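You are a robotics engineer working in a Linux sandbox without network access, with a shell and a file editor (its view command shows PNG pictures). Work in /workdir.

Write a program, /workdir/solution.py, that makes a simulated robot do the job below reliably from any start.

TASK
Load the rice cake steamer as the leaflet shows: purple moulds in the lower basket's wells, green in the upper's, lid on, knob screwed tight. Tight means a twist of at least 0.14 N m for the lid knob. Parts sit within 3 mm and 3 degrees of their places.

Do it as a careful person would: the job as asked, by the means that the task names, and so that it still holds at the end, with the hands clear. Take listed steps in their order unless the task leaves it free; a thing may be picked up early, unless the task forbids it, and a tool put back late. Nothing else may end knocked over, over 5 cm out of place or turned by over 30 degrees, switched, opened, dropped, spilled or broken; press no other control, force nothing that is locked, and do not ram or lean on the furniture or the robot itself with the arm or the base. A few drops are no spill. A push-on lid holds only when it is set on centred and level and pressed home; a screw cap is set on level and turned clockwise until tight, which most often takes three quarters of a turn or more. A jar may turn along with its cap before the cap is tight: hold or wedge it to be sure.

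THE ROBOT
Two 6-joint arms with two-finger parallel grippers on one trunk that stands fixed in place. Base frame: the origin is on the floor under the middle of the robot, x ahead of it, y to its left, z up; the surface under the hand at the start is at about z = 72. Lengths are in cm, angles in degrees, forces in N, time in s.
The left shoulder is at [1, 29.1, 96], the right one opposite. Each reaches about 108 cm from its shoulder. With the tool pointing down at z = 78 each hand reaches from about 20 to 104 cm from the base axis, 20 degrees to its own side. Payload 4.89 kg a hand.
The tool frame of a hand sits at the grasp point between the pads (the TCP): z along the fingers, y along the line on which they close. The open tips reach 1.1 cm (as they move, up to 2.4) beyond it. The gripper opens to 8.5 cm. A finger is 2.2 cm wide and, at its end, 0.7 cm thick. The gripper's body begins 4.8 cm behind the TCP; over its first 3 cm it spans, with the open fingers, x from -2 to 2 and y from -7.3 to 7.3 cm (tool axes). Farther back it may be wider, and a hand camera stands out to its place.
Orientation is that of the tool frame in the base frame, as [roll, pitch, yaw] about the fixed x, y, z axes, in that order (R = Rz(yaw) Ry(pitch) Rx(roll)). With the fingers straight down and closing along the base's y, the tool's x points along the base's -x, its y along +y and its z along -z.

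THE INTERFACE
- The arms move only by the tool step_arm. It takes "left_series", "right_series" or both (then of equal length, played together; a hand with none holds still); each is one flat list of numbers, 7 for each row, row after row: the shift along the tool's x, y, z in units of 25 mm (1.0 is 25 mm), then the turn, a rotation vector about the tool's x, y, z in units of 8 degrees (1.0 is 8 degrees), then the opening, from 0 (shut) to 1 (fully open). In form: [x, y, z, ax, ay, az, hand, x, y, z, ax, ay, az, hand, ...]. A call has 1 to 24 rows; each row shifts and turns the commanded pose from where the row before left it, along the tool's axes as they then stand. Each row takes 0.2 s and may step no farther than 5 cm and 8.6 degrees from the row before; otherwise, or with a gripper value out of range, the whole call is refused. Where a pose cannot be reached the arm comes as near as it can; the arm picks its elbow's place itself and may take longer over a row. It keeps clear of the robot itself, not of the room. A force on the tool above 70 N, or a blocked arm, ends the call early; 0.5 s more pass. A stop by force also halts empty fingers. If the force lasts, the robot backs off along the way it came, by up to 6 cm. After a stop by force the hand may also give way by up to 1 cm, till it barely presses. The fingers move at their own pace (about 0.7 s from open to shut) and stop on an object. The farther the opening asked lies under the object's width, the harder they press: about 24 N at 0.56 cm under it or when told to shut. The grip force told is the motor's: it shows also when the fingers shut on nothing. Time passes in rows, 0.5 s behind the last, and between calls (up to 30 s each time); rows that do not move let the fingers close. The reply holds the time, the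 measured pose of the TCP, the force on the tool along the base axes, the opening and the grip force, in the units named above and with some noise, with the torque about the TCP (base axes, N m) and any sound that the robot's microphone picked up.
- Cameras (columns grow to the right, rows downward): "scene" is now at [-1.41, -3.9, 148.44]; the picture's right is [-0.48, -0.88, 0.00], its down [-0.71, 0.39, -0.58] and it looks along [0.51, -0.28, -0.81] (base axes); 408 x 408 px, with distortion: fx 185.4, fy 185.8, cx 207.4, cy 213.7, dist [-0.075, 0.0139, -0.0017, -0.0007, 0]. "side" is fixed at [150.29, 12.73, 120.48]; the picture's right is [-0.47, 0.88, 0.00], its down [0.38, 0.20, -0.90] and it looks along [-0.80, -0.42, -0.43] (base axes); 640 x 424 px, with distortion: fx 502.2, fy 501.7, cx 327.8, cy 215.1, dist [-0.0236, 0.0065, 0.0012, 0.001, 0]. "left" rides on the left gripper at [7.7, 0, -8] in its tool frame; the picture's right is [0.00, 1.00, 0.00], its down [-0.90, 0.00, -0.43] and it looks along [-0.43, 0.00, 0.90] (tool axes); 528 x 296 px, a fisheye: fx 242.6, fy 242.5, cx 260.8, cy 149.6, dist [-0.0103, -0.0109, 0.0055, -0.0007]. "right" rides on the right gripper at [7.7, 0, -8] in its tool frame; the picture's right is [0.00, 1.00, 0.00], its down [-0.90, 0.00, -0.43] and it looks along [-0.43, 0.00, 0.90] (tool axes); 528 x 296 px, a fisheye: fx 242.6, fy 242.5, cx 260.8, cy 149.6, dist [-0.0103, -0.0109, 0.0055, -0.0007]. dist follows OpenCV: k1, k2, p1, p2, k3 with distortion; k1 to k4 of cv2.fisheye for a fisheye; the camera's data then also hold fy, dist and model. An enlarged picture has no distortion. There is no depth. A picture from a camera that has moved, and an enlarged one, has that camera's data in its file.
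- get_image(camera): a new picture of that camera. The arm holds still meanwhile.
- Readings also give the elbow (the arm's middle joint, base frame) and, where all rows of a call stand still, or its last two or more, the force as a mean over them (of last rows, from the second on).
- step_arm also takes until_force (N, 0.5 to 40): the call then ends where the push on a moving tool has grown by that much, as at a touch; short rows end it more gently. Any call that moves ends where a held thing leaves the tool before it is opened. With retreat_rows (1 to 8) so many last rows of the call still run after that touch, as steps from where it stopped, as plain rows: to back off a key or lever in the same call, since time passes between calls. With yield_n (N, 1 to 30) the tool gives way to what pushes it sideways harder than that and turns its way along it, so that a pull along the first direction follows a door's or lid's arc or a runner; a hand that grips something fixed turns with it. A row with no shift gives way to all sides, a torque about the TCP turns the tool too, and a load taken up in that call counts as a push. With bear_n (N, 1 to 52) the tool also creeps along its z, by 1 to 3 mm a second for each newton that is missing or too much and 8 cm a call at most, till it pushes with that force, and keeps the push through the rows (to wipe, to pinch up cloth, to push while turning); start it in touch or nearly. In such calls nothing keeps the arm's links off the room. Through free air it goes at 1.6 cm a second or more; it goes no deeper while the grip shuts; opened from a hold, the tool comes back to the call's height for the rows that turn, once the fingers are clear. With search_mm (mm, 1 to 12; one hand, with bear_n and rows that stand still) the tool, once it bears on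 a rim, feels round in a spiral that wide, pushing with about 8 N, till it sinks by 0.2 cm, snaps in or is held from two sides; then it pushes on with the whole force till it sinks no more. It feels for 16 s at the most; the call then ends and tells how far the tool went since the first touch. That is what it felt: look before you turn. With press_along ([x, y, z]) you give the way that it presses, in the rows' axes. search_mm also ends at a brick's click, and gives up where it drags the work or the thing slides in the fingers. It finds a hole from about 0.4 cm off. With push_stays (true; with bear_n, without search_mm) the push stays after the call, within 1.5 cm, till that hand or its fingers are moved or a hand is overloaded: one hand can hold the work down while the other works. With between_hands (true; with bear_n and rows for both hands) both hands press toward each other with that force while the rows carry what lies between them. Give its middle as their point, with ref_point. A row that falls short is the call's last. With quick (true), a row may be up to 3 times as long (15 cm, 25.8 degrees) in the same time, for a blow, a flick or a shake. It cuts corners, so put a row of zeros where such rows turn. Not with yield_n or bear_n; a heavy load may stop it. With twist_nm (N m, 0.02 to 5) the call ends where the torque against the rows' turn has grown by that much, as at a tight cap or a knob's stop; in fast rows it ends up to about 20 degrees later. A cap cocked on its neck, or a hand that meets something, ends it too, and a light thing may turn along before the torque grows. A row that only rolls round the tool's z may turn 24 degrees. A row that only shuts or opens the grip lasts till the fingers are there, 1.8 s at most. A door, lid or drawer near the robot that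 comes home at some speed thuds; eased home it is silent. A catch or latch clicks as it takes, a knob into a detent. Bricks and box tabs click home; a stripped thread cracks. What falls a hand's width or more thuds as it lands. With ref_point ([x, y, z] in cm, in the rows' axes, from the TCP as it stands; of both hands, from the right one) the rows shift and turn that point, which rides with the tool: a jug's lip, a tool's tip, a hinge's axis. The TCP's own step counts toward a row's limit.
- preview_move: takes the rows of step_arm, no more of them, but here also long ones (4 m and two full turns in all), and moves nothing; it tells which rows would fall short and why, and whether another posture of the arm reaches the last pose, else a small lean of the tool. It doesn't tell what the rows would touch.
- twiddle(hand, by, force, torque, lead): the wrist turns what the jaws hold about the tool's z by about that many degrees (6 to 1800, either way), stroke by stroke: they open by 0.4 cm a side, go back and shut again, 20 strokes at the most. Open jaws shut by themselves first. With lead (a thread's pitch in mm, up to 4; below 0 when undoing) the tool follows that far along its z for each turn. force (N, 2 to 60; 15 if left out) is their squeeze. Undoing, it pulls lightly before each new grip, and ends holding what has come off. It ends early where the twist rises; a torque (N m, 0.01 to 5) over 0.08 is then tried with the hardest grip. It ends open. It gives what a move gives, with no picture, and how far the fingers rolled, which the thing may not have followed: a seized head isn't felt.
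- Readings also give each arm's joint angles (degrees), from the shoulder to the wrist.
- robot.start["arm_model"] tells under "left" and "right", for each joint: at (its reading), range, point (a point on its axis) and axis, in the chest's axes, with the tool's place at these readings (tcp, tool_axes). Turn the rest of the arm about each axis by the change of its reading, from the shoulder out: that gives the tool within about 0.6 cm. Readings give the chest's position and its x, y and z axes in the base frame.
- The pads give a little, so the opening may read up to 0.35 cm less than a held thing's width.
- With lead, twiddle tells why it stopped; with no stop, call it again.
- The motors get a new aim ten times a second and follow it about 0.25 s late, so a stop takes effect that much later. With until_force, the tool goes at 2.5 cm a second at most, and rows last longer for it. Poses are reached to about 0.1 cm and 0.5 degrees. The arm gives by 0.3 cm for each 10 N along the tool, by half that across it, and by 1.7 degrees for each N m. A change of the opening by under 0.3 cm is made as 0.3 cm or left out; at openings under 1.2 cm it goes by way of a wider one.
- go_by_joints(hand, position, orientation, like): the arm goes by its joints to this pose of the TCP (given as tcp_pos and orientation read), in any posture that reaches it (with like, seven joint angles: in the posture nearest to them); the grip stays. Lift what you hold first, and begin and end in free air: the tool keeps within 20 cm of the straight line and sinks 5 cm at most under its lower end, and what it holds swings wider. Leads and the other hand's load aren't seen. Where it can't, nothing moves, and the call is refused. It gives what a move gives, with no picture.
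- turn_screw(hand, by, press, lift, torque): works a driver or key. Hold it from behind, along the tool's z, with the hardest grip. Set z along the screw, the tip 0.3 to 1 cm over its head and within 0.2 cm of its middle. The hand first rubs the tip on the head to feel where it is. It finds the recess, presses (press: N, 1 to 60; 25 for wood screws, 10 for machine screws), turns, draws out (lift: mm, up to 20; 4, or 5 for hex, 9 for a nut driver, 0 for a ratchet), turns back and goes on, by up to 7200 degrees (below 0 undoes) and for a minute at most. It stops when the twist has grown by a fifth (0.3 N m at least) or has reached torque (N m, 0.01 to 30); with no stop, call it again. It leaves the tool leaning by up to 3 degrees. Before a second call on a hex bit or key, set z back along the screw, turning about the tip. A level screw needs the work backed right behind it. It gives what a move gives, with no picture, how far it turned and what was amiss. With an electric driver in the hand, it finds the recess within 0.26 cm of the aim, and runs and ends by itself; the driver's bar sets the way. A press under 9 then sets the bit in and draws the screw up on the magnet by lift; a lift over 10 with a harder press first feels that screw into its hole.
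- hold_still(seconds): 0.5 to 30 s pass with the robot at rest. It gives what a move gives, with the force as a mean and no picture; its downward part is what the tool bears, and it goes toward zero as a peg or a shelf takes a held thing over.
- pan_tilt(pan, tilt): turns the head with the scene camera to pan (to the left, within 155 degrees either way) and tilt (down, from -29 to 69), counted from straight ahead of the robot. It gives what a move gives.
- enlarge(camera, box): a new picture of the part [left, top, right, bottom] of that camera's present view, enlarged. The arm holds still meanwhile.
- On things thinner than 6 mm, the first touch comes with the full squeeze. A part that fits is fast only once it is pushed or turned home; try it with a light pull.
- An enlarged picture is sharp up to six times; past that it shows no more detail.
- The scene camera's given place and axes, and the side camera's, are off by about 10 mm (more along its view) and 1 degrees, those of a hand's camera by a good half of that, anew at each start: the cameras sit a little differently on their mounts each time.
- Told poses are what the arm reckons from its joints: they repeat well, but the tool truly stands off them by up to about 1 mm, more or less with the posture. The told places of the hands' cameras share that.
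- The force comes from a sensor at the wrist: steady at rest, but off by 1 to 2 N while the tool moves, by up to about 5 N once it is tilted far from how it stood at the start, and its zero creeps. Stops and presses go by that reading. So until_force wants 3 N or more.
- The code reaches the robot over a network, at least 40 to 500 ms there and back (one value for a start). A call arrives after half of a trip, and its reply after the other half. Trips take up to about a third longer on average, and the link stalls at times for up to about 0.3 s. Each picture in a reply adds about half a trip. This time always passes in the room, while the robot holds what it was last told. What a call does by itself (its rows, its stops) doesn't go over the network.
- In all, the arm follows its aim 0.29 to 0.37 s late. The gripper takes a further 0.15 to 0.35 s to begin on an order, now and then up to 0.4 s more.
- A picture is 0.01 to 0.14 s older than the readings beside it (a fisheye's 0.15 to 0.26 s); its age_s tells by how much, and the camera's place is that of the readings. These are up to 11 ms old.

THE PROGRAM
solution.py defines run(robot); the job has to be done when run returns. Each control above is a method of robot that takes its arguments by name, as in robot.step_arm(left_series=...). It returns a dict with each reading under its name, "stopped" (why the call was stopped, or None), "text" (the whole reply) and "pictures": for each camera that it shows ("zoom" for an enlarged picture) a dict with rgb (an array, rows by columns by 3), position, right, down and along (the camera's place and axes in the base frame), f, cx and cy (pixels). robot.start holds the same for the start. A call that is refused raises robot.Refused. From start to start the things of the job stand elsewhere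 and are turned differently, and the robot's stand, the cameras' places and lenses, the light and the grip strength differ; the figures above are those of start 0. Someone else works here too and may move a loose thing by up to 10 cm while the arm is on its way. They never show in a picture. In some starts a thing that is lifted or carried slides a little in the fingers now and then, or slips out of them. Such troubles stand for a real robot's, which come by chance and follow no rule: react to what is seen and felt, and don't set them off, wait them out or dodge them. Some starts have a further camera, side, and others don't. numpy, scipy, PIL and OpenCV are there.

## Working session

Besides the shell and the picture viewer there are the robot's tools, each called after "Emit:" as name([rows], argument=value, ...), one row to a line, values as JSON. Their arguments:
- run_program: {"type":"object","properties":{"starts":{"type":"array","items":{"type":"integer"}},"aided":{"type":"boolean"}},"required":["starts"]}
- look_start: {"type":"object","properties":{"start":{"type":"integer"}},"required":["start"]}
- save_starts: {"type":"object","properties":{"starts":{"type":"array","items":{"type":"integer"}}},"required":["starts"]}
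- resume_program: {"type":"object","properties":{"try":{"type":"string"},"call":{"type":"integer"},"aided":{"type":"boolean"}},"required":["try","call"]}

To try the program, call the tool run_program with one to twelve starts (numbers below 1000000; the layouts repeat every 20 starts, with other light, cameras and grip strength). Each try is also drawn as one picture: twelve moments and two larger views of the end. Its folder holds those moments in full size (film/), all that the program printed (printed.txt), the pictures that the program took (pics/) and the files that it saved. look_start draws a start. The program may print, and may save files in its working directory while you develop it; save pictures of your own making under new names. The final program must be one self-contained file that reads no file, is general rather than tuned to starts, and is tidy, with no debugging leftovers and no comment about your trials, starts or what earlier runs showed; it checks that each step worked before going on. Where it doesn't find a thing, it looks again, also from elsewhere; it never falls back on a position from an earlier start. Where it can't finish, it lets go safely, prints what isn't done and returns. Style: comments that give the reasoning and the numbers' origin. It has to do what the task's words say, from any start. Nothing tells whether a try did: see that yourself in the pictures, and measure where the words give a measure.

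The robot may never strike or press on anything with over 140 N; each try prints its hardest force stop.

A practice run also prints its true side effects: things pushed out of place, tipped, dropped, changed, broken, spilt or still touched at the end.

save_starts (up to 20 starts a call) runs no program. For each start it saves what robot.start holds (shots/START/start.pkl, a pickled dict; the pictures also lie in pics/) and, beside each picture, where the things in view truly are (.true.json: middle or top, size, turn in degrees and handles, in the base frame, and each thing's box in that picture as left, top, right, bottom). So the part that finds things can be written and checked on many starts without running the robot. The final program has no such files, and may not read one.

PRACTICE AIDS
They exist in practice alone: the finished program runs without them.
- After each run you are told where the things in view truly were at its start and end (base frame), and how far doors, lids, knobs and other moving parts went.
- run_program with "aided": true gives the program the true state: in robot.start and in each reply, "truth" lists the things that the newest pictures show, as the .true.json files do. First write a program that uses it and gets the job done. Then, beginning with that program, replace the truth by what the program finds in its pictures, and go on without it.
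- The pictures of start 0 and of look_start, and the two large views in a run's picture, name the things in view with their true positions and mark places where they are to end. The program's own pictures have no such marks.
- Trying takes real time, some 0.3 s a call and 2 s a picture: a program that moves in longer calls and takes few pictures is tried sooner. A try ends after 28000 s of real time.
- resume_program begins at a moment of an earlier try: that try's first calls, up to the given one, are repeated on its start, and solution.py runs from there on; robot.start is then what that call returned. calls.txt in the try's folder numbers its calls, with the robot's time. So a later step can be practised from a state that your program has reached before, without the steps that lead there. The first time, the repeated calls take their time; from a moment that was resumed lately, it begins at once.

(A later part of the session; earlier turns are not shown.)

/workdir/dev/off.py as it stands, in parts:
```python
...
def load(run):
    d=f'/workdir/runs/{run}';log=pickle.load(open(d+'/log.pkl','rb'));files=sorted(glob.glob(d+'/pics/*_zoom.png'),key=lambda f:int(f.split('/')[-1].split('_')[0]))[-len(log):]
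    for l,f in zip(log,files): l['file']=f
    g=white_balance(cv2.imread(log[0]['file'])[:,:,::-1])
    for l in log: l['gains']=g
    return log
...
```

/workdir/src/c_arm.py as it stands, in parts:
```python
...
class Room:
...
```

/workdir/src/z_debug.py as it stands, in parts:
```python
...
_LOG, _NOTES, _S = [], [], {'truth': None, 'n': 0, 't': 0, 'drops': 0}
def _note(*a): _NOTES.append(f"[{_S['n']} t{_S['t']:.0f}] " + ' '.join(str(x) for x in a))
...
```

```bash
cd /workdir; ls runs/062_start709/film; ls runs/062_start709/pics | sed -n 40,75p | tr '\n' ' '; cat dev/build.sh
```

```text
00_0s.png
01_32s.png
02_72s.png
03_94s.png
04_121s.png
05_154s.png
06_204s.png
07_252s.png
08_345s.png
09_428s.png
10_530s.png
11_659s.png
056_zoom.png 059_zoom.json 059_zoom.png 067_zoom.json 067_zoom.png 069_zoom.json 069_zoom.png 077_zoom.json 077_zoom.png 086_zoom.json 086_zoom.png 087_zoom.json 087_zoom.png 095_zoom.json 095_zoom.png 104_zoom.json 104_zoom.png 105_zoom.json 105_zoom.png 113_zoom.json 113_zoom.png 121_zoom.json 121_zoom.png 122_zoom.json 122_zoom.png 130_zoom.json 130_zoom.png 138_zoom.json 138_zoom.png 139_zoom.json 139_zoom.png 147_zoom.json 147_zoom.png 150_zoom.json 150_zoom.png 152_zoom.json #!/bin/bash
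# build.sh [final]
cd /workdir/src
if [ "$1" = final ]; then cat [a-y]_*.py | grep -v '^ *_note(' > ../solution.py; else cat [a-z]_*.py > ../solution.py; fi
python3 -c "import ast;ast.parse(open('/workdir/solution.py').read())" && wc -l ../solution.py
```

```bash
cd /workdir; grep -n "    def route" -A62 src/c_arm.py | cut -d- -f2-; cat >> src/z_debug.py <<'EOF'
_route = Room.route
def _noting_route(self, start, goal, hand, load=None):
    way = _route(self, start, goal, hand, load)
    if way is None:
        _note('NO ROUTE', start.p, round(start.yaw), '->', goal.p, round(goal.yaw), round(180 - goal.tilt), 'load', load and round((start * load).tilt, 1))
        _S['fails'] = _S.get('fails', 0) + 1
        pickle.dump(dict(start=(start.p, start.R), goal=(goal.p, goal.R), hand=hand, load=load and (load.p, load.R), n=_S['n']), open(f"route{_S['fails']}.pkl", 'wb'))
    return way
Room.route = _noting_route
EOF
dev/build.sh
```

```text
317:    def route(self, start, goal, hand, load=None):
        """Poses of a free way from start to goal, or None. With a load (a pose in the tool frame),
        the way keeps it level and low, so that it has not far to fall."""
        solids, step = self.solids(), 3.0 if load else 3.5
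        axis = load.R[:, 2] if load and (start * load).tilt < 10 else UP
        ends = [(end.p, self.room_for(end, hand, solids) - 0.15) for end in (start, goal)]

        def spare(pose):
            """The clearance, or None if it is too small. Only near the ends may it be under 0.7."""
            gap = self.room_for(pose, hand, solids)
            least = min(0.7, *(there + 0.1 * np.linalg.norm(pose.p - end) for end, there in ends))
            return gap if gap > max(least, -0.9) else None

        for detour, long_way in product((0, 1), (False, True)):
            track = [start] + between(start, goal, step / (1 + detour), axis, long_way)
            bulge = detour * (HUB - (start.p + goal.p) / 2) / 2
            shares = np.sin(np.linspace(0, np.pi, len(track)))
            track = [pose.raised(share, bulge * (1, 1, 0)) for pose, share in zip(track, shares)]
            if span(np.diff([pose.p for pose in track], axis=0)).max() < 3.55:
                way = climb(track, spare, 0.1 if load else 0.0)
                if way:
                    return way
        return grope(start, goal, spare, axis)
2216 ../solution.py
```

Emit:
run_program(starts=[709])

```text
start 709: the program ran to its end; ended at 677 s after 354 calls; force stops 0; side effects: none; picture: runs/064_start709/film.png
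truly, at the start (base frame, cm): steamer pot middle [72.0, -27.7, 74.7], turned -180.0 degrees; steamer basket middle [98.1, -30.5, 74.4], turned 140.0 degrees; purple cake mould middle [88.7, -12.9, 73.4], turned 74.0 degrees; purple cake mould middle [72.5, -11.2, 73.4], turned 82.0 degrees; purple cake mould middle [55.0, -12.9, 73.4], turned 16.0 degrees; purple cake mould middle [78.8, -10.0, 73.4], turned 94.0 degrees; purple cake mould middle [62.3, -14.2, 73.4], turned 174.0 degrees; steamer basket middle [48.5, -30.9, 74.4], turned -142.0 degrees; green cake mould middle [35.0, -9.9, 73.4], turned -18.0 degrees; green cake mould middle [42.2, -12.9, 73.4], turned 45.0 degrees; green cake mould middle [65.6, -7.3, 73.4], turned 29.0 degrees; green cake mould middle [28.3, -8.3, 73.4], turned -25.0 degrees; green cake mould middle [57.2, -6.3, 73.4], turned 168.0 degrees; steamer lid middle [107.6, -13.3, 73.9], turned -176.0 degrees; lid knob middle [31.0, -34.0, 73.4], turned -133.0 degrees; steamer leaflet middle [72.0, -48.8, 85.3], turned -180.0 degrees
truly, at the end (base frame, cm): steamer pot middle [72.0, -27.7, 74.7], turned 180.0 degrees; steamer basket middle [72.1, -27.7, 79.1], turned 180.0 degrees; purple cake mould middle [72.0, -32.2, 78.5], turned 63.0 degrees; purple cake mould middle [74.8, -23.8, 78.5], turned 152.0 degrees; purple cake mould middle [67.6, -29.0, 78.5], turned 46.0 degrees; purple cake mould middle [76.4, -29.2, 78.5], turned 124.0 degrees; purple cake mould middle [69.4, -23.8, 78.5], turned -128.0 degrees; steamer basket middle [72.0, -27.6, 83.2], turned -180.0 degrees; green cake mould middle [69.3, -24.0, 82.6], turned -109.0 degrees; green cake mould middle [74.8, -23.8, 82.6], turned -75.0 degrees; green cake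 mould middle [72.1, -32.3, 82.6], turned -1.0 degrees; green cake mould middle [67.6, -29.1, 82.6], turned -166.0 degrees; green cake mould middle [76.4, -29.1, 82.6], turned -132.0 degrees; steamer lid middle [72.1, -27.6, 86.8], turned -81.0 degrees; lid knob middle [72.1, -27.6, 89.1], turned 10.0 degrees; steamer leaflet middle [72.0, -48.8, 85.3], turned -180.0 degrees
Trying again: the fingers missed the purple mould.
Trying again: there is no place to set the lid down.
The knob is tight at 0.22 N m.
The steamer is loaded and closed.
```

```bash
cd /workdir; dev/build.sh final; cmp solution.py dev/final_v4.py && echo final-restored; grep -n -i "lid\|NO ROUTE\|PRINT" runs/064_start709/notes.txt | cut -c1-220 | head -50; grep -n "^def climb" -A40 src/c_arm.py | cut -d- -f2-;  grep -n "^def grope" -A45 src/c_arm.py | cut -d- -f2-
```

```text
2109 ../solution.py
final-restored
10:[50 t102] PRINT Trying again: the fingers missed the purple mould.
41:[149 t260] tracked lid [108.73 -28.98  75.9 ] -> [(array([107.47, -13.43,  73.95]), '')] 8
42:[151 t266] refit lid 
43:[156 t275] picked lid [107.66 -13.3   72.  ]  [-2.91 -0.    4.68] 40.0 0.56
44:[156 t275] NO ROUTE [107.   -13.7   81.92] 30 -> [ 95.72 -23.6   81.48] -60 40 load 0.1
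45:[156 t275] NO ROUTE [107.   -13.7   81.92] 30 -> [ 93.72 -22.6   81.48] -60 40 load 0.1
46:[156 t275] NO ROUTE [107.   -13.7   81.92] 30 -> [ 94.98 -25.51  81.48] -80 40 load 0.1
47:[156 t275] NO ROUTE [107.   -13.7   81.92] 30 -> [ 95.72 -27.6   81.48] -60 40 load 0.1
48:[156 t275] NO ROUTE [107.   -13.7   81.92] 30 -> [ 91.98 -21.51  81.48] -80 40 load 0.1
49:[156 t275] NO ROUTE [107.   -13.7   81.92] 30 -> [ 91.98 -22.51  81.48] -80 40 load 0.1
50:[156 t275] NO ROUTE [107.   -13.7   81.92] 30 -> [ 97.72 -29.6   81.48] -60 40 load 0.1
51:[156 t275] NO ROUTE [107.   -13.7   81.92] 30 -> [ 91.98 -25.51  81.48] -80 40 load 0.1
52:[156 t275] NO ROUTE [107.   -13.7   81.92] 30 -> [ 89.98 -19.51  81.48] -80 40 load 0.1
53:[156 t275] NO ROUTE [107.   -13.7   81.92] 30 -> [ 90.98 -22.51  81.48] -80 40 load 0.1
54:[156 t275] NO ROUTE [107.   -13.7   81.92] 30 -> [ 95.88 -23.87  82.2 ] -60 35 load 0.1
55:[156 t275] NO ROUTE [107.   -13.7   81.92] 30 -> [ 94.03 -22.81  82.2 ] -80 35 load 0.1
56:[156 t275] PRINT Trying again: there is no place to set the lid down.
58:[173 t334]   refine lid [ 86.45 -16.14  72.  ] 0 -> [ 87.09 -17.18  72.11] 0.2 1.0
59:[173 t334] tracked lid [ 87.1  -17.19  73.99] -> [(array([ 87.09, -17.19,  73.95]), '')] 8
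95:[277 t510] refit lid 
96:[283 t521] picked lid [ 87.11 -17.21  72.  ]  [0.09 0.   5.35] 0.1 0.52
97:[286 t525] held lid True [0.06 0.03 5.38] 0.0 
99:[294 t537] refit lid 
100:[296 t538] refit lid 
106:[349 t671] refit lid 
108:[351 t673] PRINT The knob is tight at 0.22 N m.
109:[351 t673] PRINT The steamer is loaded and closed.
191:def climb(track, spare, height_cost):
    """The cheapest heights along a track of poses, by a shortest-path search; None if blocked."""
    start, goal = track[0], track[-1]
    heights = np.arange(min(start.p[2], goal.p[2]), max(start.p[2], goal.p[2]) + 20, 1.4)

    def pose_at(i, k):
        return track[i].raised(heights[k] - track[i].p[2])

    first = (0, np.abs(heights - start.p[2]).argmin())
    last = (len(track) - 1, np.abs(heights - goal.p[2]).argmin())
    queue, before = [(0.0, first, first, True)], {}
    while queue:
        cost, node, parent, checked = heapq.heappop(queue)
        if node in before:
            continue
        if not checked:
            a, b = pose_at(*parent), goal if node == last else pose_at(*node)
            gaps = [spare(Pose((a.p + b.p) / 2, b.R)), spare(b)]
            if None not in gaps:        # 2 cm of room are wanted, as the arm cuts corners
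                heapq.heappush(queue, (cost + 3 * max(2.0 - min(gaps), 0), node, parent, True))
            continue
        before[node] = parent
        if node == last:
            way = [goal]
            while (node := before[node]) != first:
                way.insert(0, pose_at(*node))
            return way
        for di, dk in product((0, 1), range(-2, 3)):
            i, k = node[0] + di, node[1] + dk
            if i < len(track) and 0 <= k < len(heights) and (i, k) not in before:
                step_cost = 1 + 0.03 * dk ** 2 + height_cost * k
                heapq.heappush(queue, (cost + step_cost, (i, k), node, False))
    return None


def grope(start, goal, spare, axis):
    """For tight corners: grow ways from both ends toward random poses till two of them meet."""
    chance, line = np.random.default_rng(0), between(start, goal, 5.0, axis)
    from_start, from_goal = [[start]], [[goal]]

    def extend(ways, target):
226:def grope(start, goal, spare, axis):
    """For tight corners: grow ways from both ends toward random poses till two of them meet."""
    chance, line = np.random.default_rng(0), between(start, goal, 5.0, axis)
    from_start, from_goal = [[start]], [[goal]]

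    def extend(ways, target):
        way = min(ways, key=lambda way: np.linalg.norm(way[-1].p - target.p)
                  + 20 * np.linalg.norm(way[-1].R - target.R))
        for pose in between(way[-1], target, 1.0, axis):
            if spare(pose) is None:
                return None
            way = way + [pose]
            ways.append(way)
        return way

    for spread in np.linspace(0.3, 1.0, 600):
        target = line[chance.integers(len(line))].raised(10 * spread)
        target = target.nudged(spread * chance.normal(0, (10, 10, 6, 25, 25, 40)))
        first, second = extend(from_start, target), extend(from_goal, target)
        if first and second:
            return first[1:] + second[-2::-1]
    return None


class Room:
    def __init__(self):
        self.table = TABLE_GUESS
        self.leaflet = None
        self.loose = []         # parts on the table
        self.stack = []         # the pot and what has been built on it, moulds included
        self.ground = None      # an outline round the parts' first places: surely table

    def note(self, part):
        """Enter a sighting. Of two that overlap the better one holds, unless the part has moved."""
        for other in list(self.loose):
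            gap = span(other.middle - part.middle)
            if gap < 0.8 * (RADIUS[other.kind] + RADIUS[part.kind]):
                moved = other.kind == part.kind and gap > 1.5
                if other.weight >= part.weight and not moved:
                    return
                self.loose.remove(other)
        self.loose.append(part)

    def stands(self, part):
        """Is it upright on the table?"""
        return not part.askew and abs(part.pose.p[2] - self.table) < 0.1
```

```bash
cd /workdir; cmp solution.py dev/final_v4.py && echo final; python3 dev/lint.py | tail -5; grep -n -i -E "open\(|pickle|truth|_note|aided|start [0-9]|trial|earlier run|debug|TODO|imwrite|imread|np\.load|np\.save" solution.py; grep -n "^import\|^from" solution.py; sed -n 1,32p solution.py; tail -40 solution.py
```

```text
final
Scout unused methods []
Handler unused methods []
Job unused methods []
unread attrs set()
undefined set()
427:        def misfit(trial):
428:            return np.concatenate([span(view.trace_back(pixels, trial, edge.height)) - edge.radius
500:            pose = adjust(pose, lambda trial: (view.trace_back(seen, trial, FLOOR) - holes).ravel(),
11:import heapq
12:from collections import namedtuple
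13:from itertools import islice, product
15:import cv2
16:import numpy as np
17:from scipy.ndimage import gaussian_filter1d
18:from scipy.optimize import least_squares
19:from scipy.spatial import cKDTree
20:from scipy.spatial.transform import Rotation
"""Load the rice cake steamer with the right arm, guided by its hand camera.

The leaflet's steps are: a basket on the pot, five purple moulds into its wells, the second
basket on the first, five green moulds, the lid, the knob. All handles end in line, and the odd
well of each basket points to the leaflet.

Every part is looked at just before it is gripped, measured again in the hand just before it is
set down, lowered till it is felt to sit, and looked at once more after it has been let go.
Lengths are in cm, angles in degrees, forces in N.
"""
import heapq
from collections import namedtuple
from itertools import islice, product

import cv2
import numpy as np
from scipy.ndimage import gaussian_filter1d
from scipy.optimize import least_squares
from scipy.spatial import cKDTree
from scipy.spatial.transform import Rotation


class Trouble(Exception):
    """A step has not worked, and is worth another look and another try."""


class Failure(Exception):
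    """The job cannot be finished."""


# ---------------------------------------------------------------------------------------------
# Geometry
        self.arm.ease_off(JAWS['knob'].open)
        self.check(self.back_off(8.0))
        self.locate_stack()
        knob = self.room.stack[-1]
        view = self.look_at(knob.middle, 16, 45, size=3.0)
        pose, support = fit_edges([view], 'knob', knob.pose, DOWNWARD)
        if support < 0.4 or pose.p[2] - knob.pose.p[2] > 0.4:
            raise Trouble('the knob is not down on the lid')
        print(f'The knob is tight at {twist:.2f} N m.')

    def add_knob(self):
        self.persist(self.fit_knob)

    def do(self):
        self.persist(self.park_left_arm)
        self.persist(self.survey)
        while self.steps:
            _, step, *arguments = self.steps[0]
            step(*arguments)
            self.steps.pop(0)

    def withdraw(self):
        """Put down or let go of whatever is held, and leave the hand high above the table."""
        try:
            self.clear_hand()
        except Trouble:
            if self.held:       # no free spot: lower it till it rests on what is under it
                self.arm.feel(self.arm.aim.raised(self.room.table - self.arm.aim.p[2]), 0.3)
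                self.let_go(8.0)
        self.back_off(max(SURVEY_HEIGHT - self.arm.aim.p[2], 0))


def run(robot):
    job = Job(robot)
    try:
        job.do()
        print('The steamer is loaded and closed.')
    except (Failure, robot.Refused) as failure:
        print(f'Stopped: {failure}. Not done: {", ".join(step[0] for step in job.steps)}.')
    job.withdraw()
```

Emit:
run_program(starts=[841,843,845,847,849,850,852,854,855,858])

```text
start 841: the program ran to its end; ended at 722 s after 360 calls; force stops 0; side effects: none; picture: runs/065_start841/film.png
truly, at the start (base frame, cm): steamer pot middle [72.0, -32.7, 74.7], turned -180.0 degrees; steamer basket middle [95.5, -35.7, 74.4], turned 140.0 degrees; purple cake mould middle [62.0, -12.8, 73.4], turned 79.0 degrees; purple cake mould middle [78.5, -13.0, 73.4], turned -64.0 degrees; purple cake mould middle [94.4, -12.8, 73.4], turned -48.0 degrees; purple cake mould middle [68.3, -18.7, 73.4], turned -180.0 degrees; purple cake mould middle [55.5, -13.1, 73.4], turned -83.0 degrees; steamer basket middle [48.4, -32.8, 74.4], turned -149.0 degrees; green cake mould middle [29.9, -16.9, 73.4], turned 10.0 degrees; green cake mould middle [78.0, -19.3, 73.4], turned 97.0 degrees; green cake mould middle [30.3, -38.1, 73.4], turned -104.0 degrees; green cake mould middle [46.3, -11.9, 73.4], turned -9.0 degrees; green cake mould middle [30.1, -31.0, 73.4], turned -36.0 degrees; steamer lid middle [109.2, -20.0, 73.9], turned -179.0 degrees; lid knob middle [37.3, -15.2, 73.4], turned -79.0 degrees; steamer leaflet middle [72.0, -53.8, 85.3], turned -180.0 degrees
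truly, at the end (base frame, cm): steamer pot middle [72.0, -32.7, 74.7], turned 180.0 degrees; steamer basket middle [72.1, -32.7, 79.1], turned -180.0 degrees; purple cake mould middle [69.3, -29.0, 78.5], turned 169.0 degrees; purple cake mould middle [76.5, -34.1, 78.5], turned -174.0 degrees; purple cake mould middle [72.0, -37.3, 78.5], turned -18.0 degrees; purple cake mould middle [74.7, -28.9, 78.5], turned 110.0 degrees; purple cake mould middle [67.6, -34.2, 78.5], turned -33.0 degrees; steamer basket middle [72.0, -32.7, 83.2], turned -180.0 degrees; green cake mould middle [74.8, -28.9, 82.6], turned -110.0 degrees; green cake mould middle [72.1, -37.3, 82.6], turned 161.0 degrees; green cake mould middle [67.7, -34.1, 82.6], turned -74.0 degrees; green cake mould middle [76.5, -34.1, 82.6], turned -99.0 degrees; green cake mould middle [69.4, -28.9, 82.6], turned 24.0 degrees; steamer lid middle [72.1, -32.8, 86.8], turned -173.0 degrees; lid knob middle [72.1, -32.8, 89.1], turned -165.0 degrees; steamer leaflet middle [72.0, -53.8, 85.3], turned -180.0 degrees
Trying again: the lid slipped from the fingers.
The knob is tight at 0.22 N m.
The steamer is loaded and closed.

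start 843: the program ran to its end; ended at 720 s after 331 calls; force stops 0; side effects: none; picture: runs/065_start843/film.png
truly, at the start (base frame, cm): steamer pot middle [72.0, -32.7, 74.7], turned -180.0 degrees; steamer basket middle [95.2, -35.9, 74.4], turned 142.0 degrees; purple cake mould middle [87.8, -12.7, 73.4], turned -118.0 degrees; purple cake mould middle [90.0, -18.9, 73.4], turned 180.0 degrees; purple cake mould middle [59.0, -11.8, 73.4], turned -173.0 degrees; purple cake mould middle [67.1, -11.7, 73.4], turned 172.0 degrees; purple cake mould middle [72.7, -19.3, 73.4], turned 172.0 degrees; steamer basket middle [47.7, -35.6, 74.4], turned -147.0 degrees; green cake mould middle [39.3, -14.0, 73.4], turned 130.0 degrees; green cake mould middle [55.1, -18.2, 73.4], turned -47.0 degrees; green cake mould middle [30.0, -22.8, 73.4], turned -15.0 degrees; green cake mould middle [30.7, -33.1, 73.4], turned 175.0 degrees; green cake mould middle [74.7, -11.4, 73.4], turned 165.0 degrees; steamer lid middle [108.7, -17.8, 73.9], turned 178.0 degrees; lid knob middle [45.8, -14.9, 73.4], turned -131.0 degrees; steamer leaflet middle [77.7, -54.7, 85.3], turned -180.0 degrees
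truly, at the end (base frame, cm): steamer pot middle [72.0, -32.7, 74.7], turned 180.0 degrees; steamer basket middle [72.0, -32.6, 79.1], turned 180.0 degrees; purple cake mould middle [76.4, -34.1, 78.5], turned 122.0 degrees; purple cake mould middle [72.0, -37.3, 78.5], turned 159.0 degrees; purple cake mould middle [67.7, -34.1, 78.5], turned -125.0 degrees; purple cake mould middle [69.2, -28.9, 78.5], turned -121.0 degrees; purple cake mould middle [74.7, -29.0, 78.5], turned 142.0 degrees; steamer basket middle [72.0, -32.7, 83.2], turned 180.0 degrees; green cake mould middle [74.8, -28.9, 82.6], turned -170.0 degrees; green cake mould middle [76.5, -34.1, 82.6], turned -148.0 degrees; green cake mould middle [69.4, -28.9, 82.6], turned -125.0 degrees; green cake mould middle [67.5, -34.1, 82.6], turned -135.0 degrees; green cake mould middle [72.0, -37.3, 82.6], turned 176.0 degrees; steamer lid middle [72.1, -32.8, 86.8], turned 173.0 degrees; lid knob middle [72.1, -32.8, 89.1], turned 122.0 degrees; steamer leaflet middle [77.7, -54.7, 85.3], turned -180.0 degrees
The knob is tight at 0.22 N m.
The steamer is loaded and closed.

start 845: the program ran to its end; ended at 659 s after 332 calls; force stops 0; side effects: none; picture: runs/065_start845/film.png
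truly, at the start (base frame, cm): steamer pot middle [72.0, -32.7, 74.7], turned -180.0 degrees; steamer basket middle [96.8, -35.6, 74.4], turned 142.0 degrees; purple cake mould middle [78.9, -18.2, 73.4], turned -84.0 degrees; purple cake mould middle [89.4, -13.5, 73.4], turned -162.0 degrees; purple cake mould middle [56.5, -12.5, 73.4], turned 155.0 degrees; purple cake mould middle [64.3, -17.7, 73.4], turned -121.0 degrees; purple cake mould middle [71.7, -12.0, 73.4], turned -63.0 degrees; steamer basket middle [48.5, -35.9, 74.4], turned -142.0 degrees; green cake mould middle [40.2, -17.2, 73.4], turned 98.0 degrees; green cake mould middle [40.1, -8.2, 73.4], turned -75.0 degrees; green cake mould middle [49.6, -11.3, 73.4], turned 1.0 degrees; green cake mould middle [31.2, -18.4, 73.4], turned -69.0 degrees; green cake mould middle [47.9, -17.3, 73.4], turned -160.0 degrees; steamer lid middle [107.3, -18.1, 73.9], turned 176.0 degrees; lid knob middle [31.3, -39.3, 73.4], turned -170.0 degrees; steamer leaflet middle [72.5, -54.4, 85.3], turned -180.0 degrees
truly, at the end (base frame, cm): steamer pot middle [72.0, -32.7, 74.7], turned 180.0 degrees; steamer basket middle [72.0, -32.7, 79.1], turned -180.0 degrees; purple cake mould middle [76.5, -34.1, 78.5], turned 157.0 degrees; purple cake mould middle [72.0, -37.3, 78.5], turned 168.0 degrees; purple cake mould middle [67.6, -34.1, 78.5], turned -155.0 degrees; purple cake mould middle [69.3, -28.9, 78.5], turned 129.0 degrees; purple cake mould middle [74.7, -28.9, 78.5], turned -3.0 degrees; steamer basket middle [72.1, -32.7, 83.2], turned 180.0 degrees; green cake mould middle [69.3, -28.9, 82.6], turned 157.0 degrees; green cake mould middle [74.7, -28.9, 82.6], turned -11.0 degrees; green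 cake mould middle [72.0, -37.3, 82.6], turned 4.0 degrees; green cake mould middle [67.7, -34.0, 82.6], turned 161.0 degrees; green cake mould middle [76.4, -34.1, 82.6], turned 100.0 degrees; steamer lid middle [72.1, -32.7, 86.8], turned -180.0 degrees; lid knob middle [72.1, -32.7, 89.1], turned 115.0 degrees; steamer leaflet middle [72.5, -54.4, 85.3], turned -180.0 degrees
The knob is tight at 0.23 N m.
The steamer is loaded and closed.

start 847: the program ran to its end; ended at 703 s after 352 calls; force stops 0; side effects: none; picture: runs/065_start847/film.png
truly, at the start (base frame, cm): steamer pot middle [72.0, -32.7, 74.7], turned -180.0 degrees; steamer basket middle [96.6, -35.6, 74.4], turned 148.0 degrees; purple cake mould middle [86.2, -18.1, 73.4], turned 166.0 degrees; purple cake mould middle [76.0, -11.1, 73.4], turned -61.0 degrees; purple cake mould middle [67.5, -13.6, 73.4], turned -123.0 degrees; purple cake mould middle [76.4, -19.9, 73.4], turned -121.0 degrees; purple cake mould middle [57.6, -15.9, 73.4], turned -132.0 degrees; steamer basket middle [48.5, -35.9, 74.4], turned -142.0 degrees; green cake mould middle [36.6, -10.4, 73.4], turned -49.0 degrees; green cake mould middle [30.5, -42.1, 73.4], turned -156.0 degrees; green cake mould middle [43.7, -14.2, 73.4], turned -117.0 degrees; green cake mould middle [29.1, -10.6, 73.4], turned -126.0 degrees; green cake mould middle [49.9, -13.0, 73.4], turned 177.0 degrees; steamer lid middle [105.6, -18.5, 73.9], turned -180.0 degrees; lid knob middle [29.9, -34.4, 73.4], turned 0.0 degrees; steamer leaflet middle [72.0, -53.8, 85.3], turned -180.0 degrees
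truly, at the end (base frame, cm): steamer pot middle [72.0, -32.7, 74.7], turned 180.0 degrees; steamer basket middle [72.1, -32.7, 79.1], turned -180.0 degrees; purple cake mould middle [72.1, -37.3, 78.5], turned 146.0 degrees; purple cake mould middle [76.5, -34.1, 78.5], turned 180.0 degrees; purple cake mould middle [69.3, -29.0, 78.5], turned -63.0 degrees; purple cake mould middle [74.8, -28.9, 78.5], turned -143.0 degrees; purple cake mould middle [67.7, -34.2, 78.5], turned -82.0 degrees; steamer basket middle [72.1, -32.7, 83.2], turned -180.0 degrees; green cake mould middle [74.8, -29.0, 82.6], turned 13.0 degrees; green cake mould middle [67.7, -34.2, 82.6], turned -116.0 degrees; green cake mould middle [76.6, -34.1, 82.6], turned 143.0 degrees; green cake mould middle [69.4, -28.9, 82.6], turned 104.0 degrees; green cake mould middle [72.1, -37.4, 82.6], turned -158.0 degrees; steamer lid middle [72.1, -32.7, 86.8], turned -180.0 degrees; lid knob middle [72.1, -32.7, 89.1], turned 19.0 degrees; steamer leaflet middle [72.0, -53.8, 85.3], turned -180.0 degrees
Trying again: the knob slipped from the fingers.
The knob is tight at 0.24 N m.
The steamer is loaded and closed.

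start 849: the program ran to its end; ended at 691 s after 331 calls; force stops 0; side effects: none; picture: runs/065_start849/film.png
truly, at the start (base frame, cm): steamer pot middle [72.0, -27.7, 74.7], turned -180.0 degrees; steamer basket middle [98.1, -30.6, 74.4], turned 140.0 degrees; purple cake mould middle [88.7, -12.9, 73.4], turned 74.0 degrees; purple cake mould middle [72.5, -11.2, 73.4], turned 82.0 degrees; purple cake mould middle [55.0, -13.0, 73.4], turned 16.0 degrees; purple cake mould middle [78.8, -10.1, 73.4], turned 94.0 degrees; purple cake mould middle [62.3, -14.2, 73.4], turned 174.0 degrees; steamer basket middle [48.5, -30.9, 74.4], turned -142.0 degrees; green cake mould middle [35.0, -10.0, 73.4], turned -18.0 degrees; green cake mould middle [42.2, -12.9, 73.4], turned 45.0 degrees; green cake mould middle [65.6, -7.3, 73.4], turned 29.0 degrees; green cake mould middle [28.3, -8.3, 73.4], turned -25.0 degrees; green cake mould middle [57.1, -6.3, 73.4], turned 168.0 degrees; steamer lid middle [107.6, -13.4, 73.9], turned -176.0 degrees; lid knob middle [31.0, -34.0, 73.4], turned -133.0 degrees; steamer leaflet middle [72.0, -48.9, 85.3], turned -180.0 degrees
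truly, at the end (base frame, cm): steamer pot middle [72.0, -27.7, 74.7], turned 180.0 degrees; steamer basket middle [72.1, -27.6, 79.1], turned -180.0 degrees; purple cake mould middle [72.0, -32.3, 78.5], turned 54.0 degrees; purple cake mould middle [74.8, -23.9, 78.5], turned -39.0 degrees; purple cake mould middle [67.7, -29.1, 78.5], turned -104.0 degrees; purple cake mould middle [76.4, -29.1, 78.5], turned 119.0 degrees; purple cake mould middle [69.3, -24.0, 78.5], turned -117.0 degrees; steamer basket middle [72.1, -27.6, 83.2], turned -180.0 degrees; green cake mould middle [69.3, -23.9, 82.6], turned -109.0 degrees; green cake mould middle [74.8, -23.9, 82.6], turned 105.0 degrees; green cake mould middle [72.1, -32.2, 82.6], turned 39.0 degrees; green cake mould middle [67.7, -29.1, 82.6], turned 14.0 degrees; green cake mould middle [76.5, -29.0, 82.6], turned 68.0 degrees; steamer lid middle [72.1, -27.7, 86.8], turned -169.0 degrees; lid knob middle [72.1, -27.7, 89.1], turned 124.0 degrees; steamer leaflet middle [72.0, -48.9, 85.3], turned -180.0 degrees
The knob is tight at 0.25 N m.
The steamer is loaded and closed.

start 850: the program ran to its end; ended at 698 s after 360 calls; force stops 0; side effects: none; picture: runs/065_start850/film.png
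truly, at the start (base frame, cm): steamer pot middle [72.0, -32.7, 74.7], turned -180.0 degrees; steamer basket middle [99.5, -35.1, 74.4], turned 154.0 degrees; purple cake mould middle [86.6, -19.2, 73.4], turned 89.0 degrees; purple cake mould middle [93.1, -12.6, 73.4], turned 155.0 degrees; purple cake mould middle [80.9, -13.0, 73.4], turned 165.0 degrees; purple cake mould middle [50.5, -15.4, 73.4], turned 40.0 degrees; purple cake mould middle [67.7, -17.4, 73.4], turned 165.0 degrees; steamer basket middle [48.3, -33.4, 74.4], turned -147.0 degrees; green cake mould middle [29.5, -24.9, 73.4], turned 88.0 degrees; green cake mould middle [42.0, -13.0, 73.4], turned 107.0 degrees; green cake mould middle [61.2, -15.6, 73.4], turned -155.0 degrees; green cake mould middle [32.4, -13.1, 73.4], turned 147.0 degrees; green cake mould middle [63.8, -9.4, 73.4], turned -3.0 degrees; steamer lid middle [107.2, -19.7, 73.9], turned -180.0 degrees; lid knob middle [30.8, -45.2, 73.4], turned -169.0 degrees; steamer leaflet middle [72.0, -53.8, 85.3], turned -180.0 degrees
truly, at the end (base frame, cm): steamer pot middle [72.0, -32.7, 74.7], turned 180.0 degrees; steamer basket middle [72.1, -32.7, 79.1], turned 180.0 degrees; purple cake mould middle [76.5, -34.1, 78.5], turned -22.0 degrees; purple cake mould middle [72.0, -37.3, 78.5], turned -175.0 degrees; purple cake mould middle [74.7, -29.0, 78.5], turned 55.0 degrees; purple cake mould middle [67.6, -34.1, 78.5], turned -90.0 degrees; purple cake mould middle [69.3, -29.0, 78.5], turned -165.0 degrees; steamer basket middle [72.0, -32.7, 83.2], turned 180.0 degrees; green cake mould middle [67.6, -34.1, 82.6], turned -42.0 degrees; green cake mould middle [74.7, -29.0, 82.6], turned 177.0 degrees; green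 cake mould middle [76.4, -34.2, 82.6], turned 105.0 degrees; green cake mould middle [69.3, -28.9, 82.6], turned -153.0 degrees; green cake mould middle [72.0, -37.3, 82.6], turned 7.0 degrees; steamer lid middle [72.1, -32.7, 86.8], turned -174.0 degrees; lid knob middle [72.1, -32.7, 89.1], turned -41.0 degrees; steamer leaflet middle [72.0, -53.8, 85.3], turned -180.0 degrees
Trying again: the lid is not where it was.
Trying again: the lid is not where it was.
The knob is tight at 0.22 N m.
The steamer is loaded and closed.

start 852: the program ran to its end; ended at 643 s after 345 calls; force stops 0; side effects: none; picture: runs/065_start852/film.png
truly, at the start (base frame, cm): steamer pot middle [72.0, -32.7, 74.7], turned -180.0 degrees; steamer basket middle [95.2, -35.9, 74.4], turned 142.0 degrees; purple cake mould middle [84.5, -19.1, 73.4], turned 6.0 degrees; purple cake mould middle [91.9, -18.9, 73.4], turned -82.0 degrees; purple cake mould middle [64.8, -12.3, 73.4], turned -39.0 degrees; purple cake mould middle [74.4, -17.5, 73.4], turned -39.0 degrees; purple cake mould middle [89.0, -12.2, 73.4], turned -54.0 degrees; steamer basket middle [48.5, -35.9, 74.4], turned -142.0 degrees; green cake mould middle [41.0, -11.8, 73.4], turned 66.0 degrees; green cake mould middle [30.7, -16.5, 73.4], turned -32.0 degrees; green cake mould middle [51.6, -16.8, 73.4], turned -75.0 degrees; green cake mould middle [37.9, -18.5, 73.4], turned 178.0 degrees; green cake mould middle [51.4, -10.7, 73.4], turned -79.0 degrees; steamer lid middle [105.8, -19.3, 73.9], turned 173.0 degrees; lid knob middle [29.4, -28.4, 73.4], turned 52.0 degrees; steamer leaflet middle [70.5, -54.3, 85.3], turned -180.0 degrees
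truly, at the end (base frame, cm): steamer pot middle [72.1, -32.7, 74.7], turned 180.0 degrees; steamer basket middle [72.0, -32.6, 79.1], turned -180.0 degrees; purple cake mould middle [74.8, -28.9, 78.5], turned 68.0 degrees; purple cake mould middle [72.1, -37.2, 78.5], turned -102.0 degrees; purple cake mould middle [67.7, -34.1, 78.5], turned -169.0 degrees; purple cake mould middle [69.3, -29.0, 78.5], turned -109.0 degrees; purple cake mould middle [76.5, -34.1, 78.5], turned -174.0 degrees; steamer basket middle [72.1, -32.6, 83.2], turned -180.0 degrees; green cake mould middle [74.8, -29.0, 82.6], turned 119.0 degrees; green cake mould middle [67.7, -34.0, 82.6], turned -162.0 degrees; green cake mould middle [76.5, -34.1, 82.6], turned -178.0 degrees; green cake mould middle [69.3, -29.0, 82.6], turned -112.0 degrees; green cake mould middle [72.0, -37.3, 82.6], turned -49.0 degrees; steamer lid middle [72.2, -32.7, 86.8], turned -174.0 degrees; lid knob middle [72.2, -32.7, 89.1], turned -20.0 degrees; steamer leaflet middle [70.5, -54.3, 85.3], turned -180.0 degrees
Trying again: the lid is not where it was.
The knob is tight at 0.24 N m.
The steamer is loaded and closed.

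start 854: the program ran to its end; ended at 796 s after 367 calls; force stops 0; side effects: none; picture: runs/065_start854/film.png
truly, at the start (base frame, cm): steamer pot middle [69.8, -34.0, 74.7], turned 180.0 degrees; steamer basket middle [95.2, -35.9, 74.4], turned 142.0 degrees; purple cake mould middle [64.6, -19.4, 73.4], turned 34.0 degrees; purple cake mould middle [77.5, -18.3, 73.4], turned 75.0 degrees; purple cake mould middle [44.7, -20.0, 73.4], turned 69.0 degrees; purple cake mould middle [55.2, -35.3, 73.4], turned 133.0 degrees; purple cake mould middle [90.3, -18.0, 73.4], turned 173.0 degrees; steamer basket middle [33.3, -40.7, 74.4], turned -70.0 degrees; green cake mould middle [51.4, -20.6, 73.4], turned -34.0 degrees; green cake mould middle [63.0, -12.8, 73.4], turned 161.0 degrees; green cake mould middle [36.2, -22.5, 73.4], turned -75.0 degrees; green cake mould middle [29.4, -21.4, 73.4], turned 102.0 degrees; green cake mould middle [36.8, -13.9, 73.4], turned -119.0 degrees; steamer lid middle [107.0, -19.1, 73.9], turned -179.0 degrees; lid knob middle [29.1, -15.6, 73.4], turned -95.0 degrees; steamer leaflet middle [72.0, -53.8, 85.3], turned -180.0 degrees
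truly, at the end (base frame, cm): steamer pot middle [69.8, -34.0, 74.7], turned 180.0 degrees; steamer basket middle [69.8, -34.0, 79.1], turned 180.0 degrees; purple cake mould middle [72.6, -30.3, 78.5], turned 124.0 degrees; purple cake mould middle [74.2, -35.4, 78.5], turned -45.0 degrees; purple cake mould middle [65.4, -35.4, 78.5], turned 119.0 degrees; purple cake mould middle [67.1, -30.2, 78.5], turned 72.0 degrees; purple cake mould middle [69.8, -38.6, 78.5], turned 142.0 degrees; steamer basket middle [69.7, -33.9, 83.2], turned 180.0 degrees; green cake mould middle [74.2, -35.4, 82.6], turned -154.0 degrees; green cake mould middle [69.8, -38.5, 82.6], turned 131.0 degrees; green cake mould middle [67.1, -30.2, 82.6], turned -165.0 degrees; green cake mould middle [65.3, -35.4, 82.6], turned 171.0 degrees; green cake mould middle [72.5, -30.2, 82.6], turned -60.0 degrees; steamer lid middle [69.7, -33.9, 86.8], turned -171.0 degrees; lid knob middle [69.7, -33.9, 89.1], turned 151.0 degrees; steamer leaflet middle [72.0, -53.8, 85.3], turned -180.0 degrees
Trying again: the lid slipped from the fingers.
Trying again: the basket slipped from the fingers.
The knob is tight at 0.26 N m.
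The steamer is loaded and closed.

start 855: the program ran to its end; ended at 659 s after 356 calls; force stops 0; side effects: none; picture: runs/065_start855/film.png
truly, at the start (base frame, cm): steamer pot middle [72.0, -27.7, 74.7], turned -180.0 degrees; steamer basket middle [95.2, -30.9, 74.4], turned 142.0 degrees; purple cake mould middle [81.9, -7.3, 73.4], turned -15.0 degrees; purple cake mould middle [91.8, -11.8, 73.4], turned -141.0 degrees; purple cake mould middle [77.6, -15.2, 73.4], turned 70.0 degrees; purple cake mould middle [51.7, -13.2, 73.4], turned -92.0 degrees; purple cake mould middle [66.8, -13.2, 73.4], turned 12.0 degrees; steamer basket middle [48.5, -30.9, 74.4], turned -142.0 degrees; green cake mould middle [58.6, -7.4, 73.4], turned -129.0 degrees; green cake mould middle [44.1, -6.7, 73.4], turned 174.0 degrees; green cake mould middle [34.9, -13.7, 73.4], turned -164.0 degrees; green cake mould middle [30.2, -24.7, 73.4], turned -70.0 degrees; green cake mould middle [74.1, -7.6, 73.4], turned 139.0 degrees; steamer lid middle [107.6, -15.2, 73.9], turned 176.0 degrees; lid knob middle [31.4, -36.5, 73.4], turned 157.0 degrees; steamer leaflet middle [72.8, -49.4, 85.3], turned -180.0 degrees
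truly, at the end (base frame, cm): steamer pot middle [72.0, -27.7, 74.7], turned 180.0 degrees; steamer basket middle [72.1, -27.5, 79.1], turned -180.0 degrees; purple cake mould middle [76.4, -29.0, 78.5], turned 45.0 degrees; purple cake mould middle [72.1, -32.2, 78.5], turned -161.0 degrees; purple cake mould middle [74.8, -23.9, 78.5], turned 55.0 degrees; purple cake mould middle [67.7, -29.1, 78.5], turned -42.0 degrees; purple cake mould middle [69.3, -23.9, 78.5], turned -89.0 degrees; steamer basket middle [72.1, -27.6, 83.2], turned -180.0 degrees; green cake mould middle [76.5, -29.0, 82.6], turned -49.0 degrees; green cake mould middle [74.8, -23.8, 82.6], turned -126.0 degrees; green cake mould middle [69.4, -23.8, 82.6], turned -95.0 degrees; green cake mould middle [67.7, -29.1, 82.6], turned -40.0 degrees; green cake mould middle [72.1, -32.2, 82.6], turned 149.0 degrees; steamer lid middle [72.1, -27.7, 86.8], turned 168.0 degrees; lid knob middle [72.1, -27.7, 89.1], turned 51.0 degrees; steamer leaflet middle [72.8, -49.4, 85.3], turned -180.0 degrees
Trying again: the basket slipped from the fingers.
The knob is tight at 0.22 N m.
The steamer is loaded and closed.

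start 858: the program ran to its end; ended at 755 s after 332 calls; force stops 0; side effects: none; picture: runs/065_start858/film.png
truly, at the start (base frame, cm): steamer pot middle [72.0, -27.7, 74.7], turned -180.0 degrees; steamer basket middle [96.5, -30.3, 74.4], turned 140.0 degrees; purple cake mould middle [75.2, -6.4, 73.4], turned -46.0 degrees; purple cake mould middle [91.9, -8.5, 73.4], turned -148.0 degrees; purple cake mould middle [84.6, -9.1, 73.4], turned -28.0 degrees; purple cake mould middle [77.5, -13.1, 73.4], turned 167.0 degrees; purple cake mould middle [62.6, -11.2, 73.4], turned -132.0 degrees; steamer basket middle [48.5, -30.9, 74.4], turned -142.0 degrees; green cake mould middle [46.8, -8.1, 73.4], turned -170.0 degrees; green cake mould middle [28.6, -17.1, 73.4], turned -108.0 degrees; green cake mould middle [29.4, -7.9, 73.4], turned -112.0 degrees; green cake mould middle [39.5, -8.8, 73.4], turned 122.0 degrees; green cake mould middle [55.3, -8.7, 73.4], turned -145.0 degrees; steamer lid middle [106.5, -13.6, 73.9], turned -180.0 degrees; lid knob middle [30.9, -26.5, 73.4], turned -159.0 degrees; steamer leaflet middle [72.0, -48.8, 85.3], turned -180.0 degrees
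truly, at the end (base frame, cm): steamer pot middle [72.0, -27.7, 74.7], turned 180.0 degrees; steamer basket middle [72.0, -27.7, 79.1], turned 180.0 degrees; purple cake mould middle [74.7, -24.0, 78.5], turned -156.0 degrees; purple cake mould middle [71.9, -32.3, 78.5], turned -178.0 degrees; purple cake mould middle [76.3, -29.1, 78.5], turned 32.0 degrees; purple cake mould middle [69.3, -23.9, 78.5], turned -173.0 degrees; purple cake mould middle [67.6, -29.1, 78.5], turned 98.0 degrees; steamer basket middle [72.0, -27.6, 83.2], turned -180.0 degrees; green cake mould middle [76.4, -29.1, 82.6], turned 90.0 degrees; green cake mould middle [67.6, -29.2, 82.6], turned 121.0 degrees; green cake mould middle [69.2, -23.9, 82.6], turned -61.0 degrees; green cake mould middle [74.7, -24.0, 82.6], turned -168.0 degrees; green cake mould middle [72.0, -32.3, 82.6], turned -135.0 degrees; steamer lid middle [72.0, -27.6, 86.8], turned -176.0 degrees; lid knob middle [72.0, -27.6, 89.1], turned -23.0 degrees; steamer leaflet middle [72.0, -48.8, 85.3], turned -180.0 degrees
The knob is tight at 0.25 N m.
The steamer is loaded and closed.
```

View /workdir/runs/065_start854/film.png

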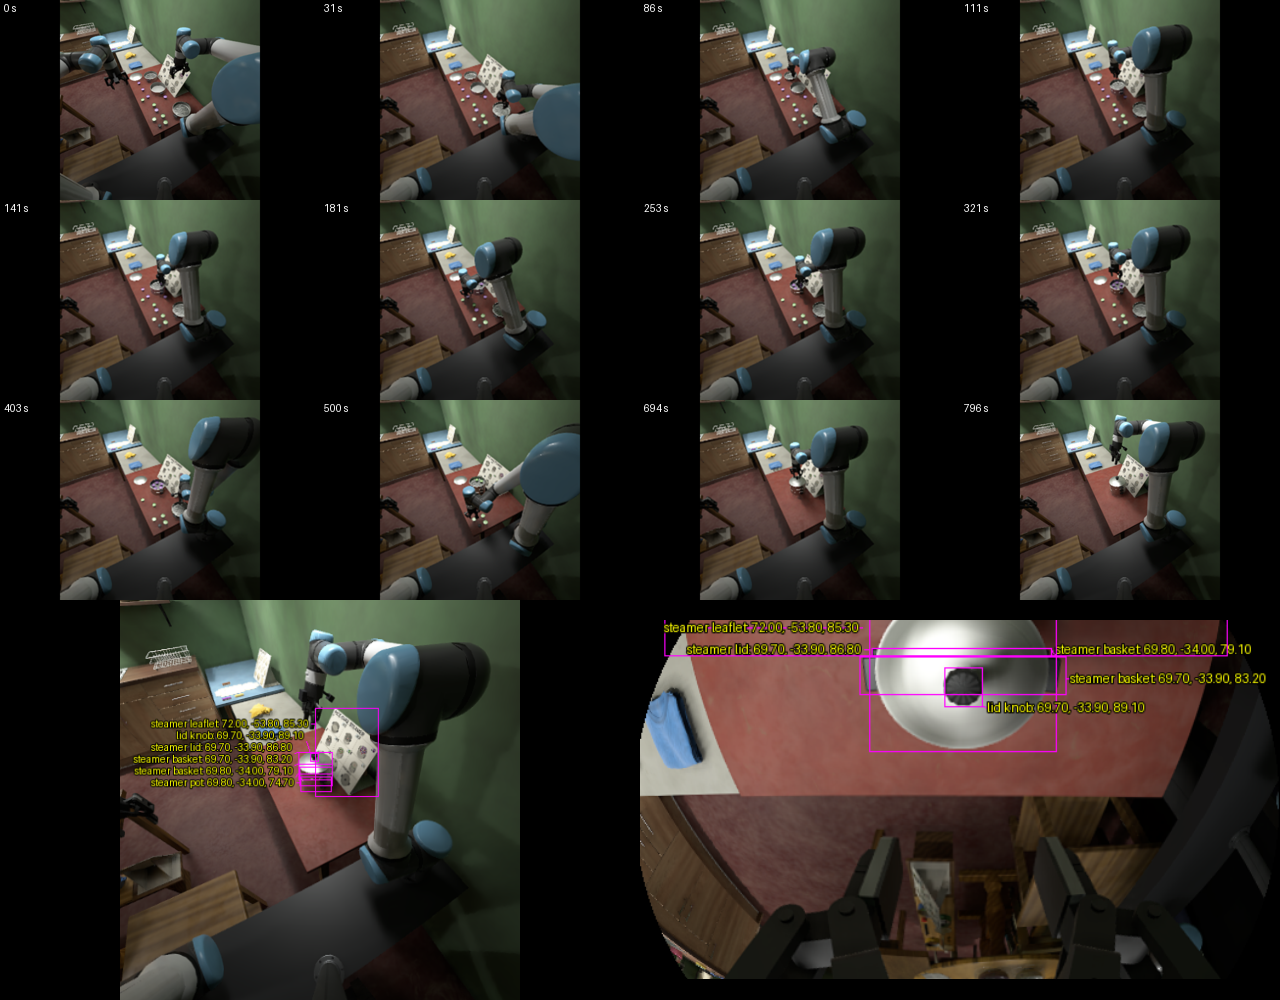

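```bash
cd /workdir; cmp solution.py dev/final_v4.py && cmp solution.py runs/065_start854/solution.py && echo "final build in place"; cat runs/06[235]_start*/printed.txt | grep -v "knob is tight" | sort | uniq -c | sort -rn; cat runs/06[235]_start*/printed.txt | grep "knob is tight" | sort | uniq -c; ls -d runs/06[235]_start* | wc -l
```

```text
final build in place
     30 The steamer is loaded and closed.
      4 Trying again: the lid slipped from the fingers.
      4 Trying again: the lid is not where it was.
      4 Trying again: the fingers missed the purple mould.
      3 Trying again: the knob slipped from the fingers.
      2 Trying again: the fingers missed the green mould.
      2 Trying again: the basket slipped from the fingers.
      1 Trying again: there is no place to set the lid down.
      1 Trying again: the fingers missed the lid.
      1 Trying again: the fingers missed the basket.
      1 The knob is tight at 0.21 N m.
      7 The knob is tight at 0.22 N m.
      8 The knob is tight at 0.23 N m.
      5 The knob is tight at 0.24 N m.
      8 The knob is tight at 0.25 N m.
      1 The knob is tight at 0.26 N m.
30
```

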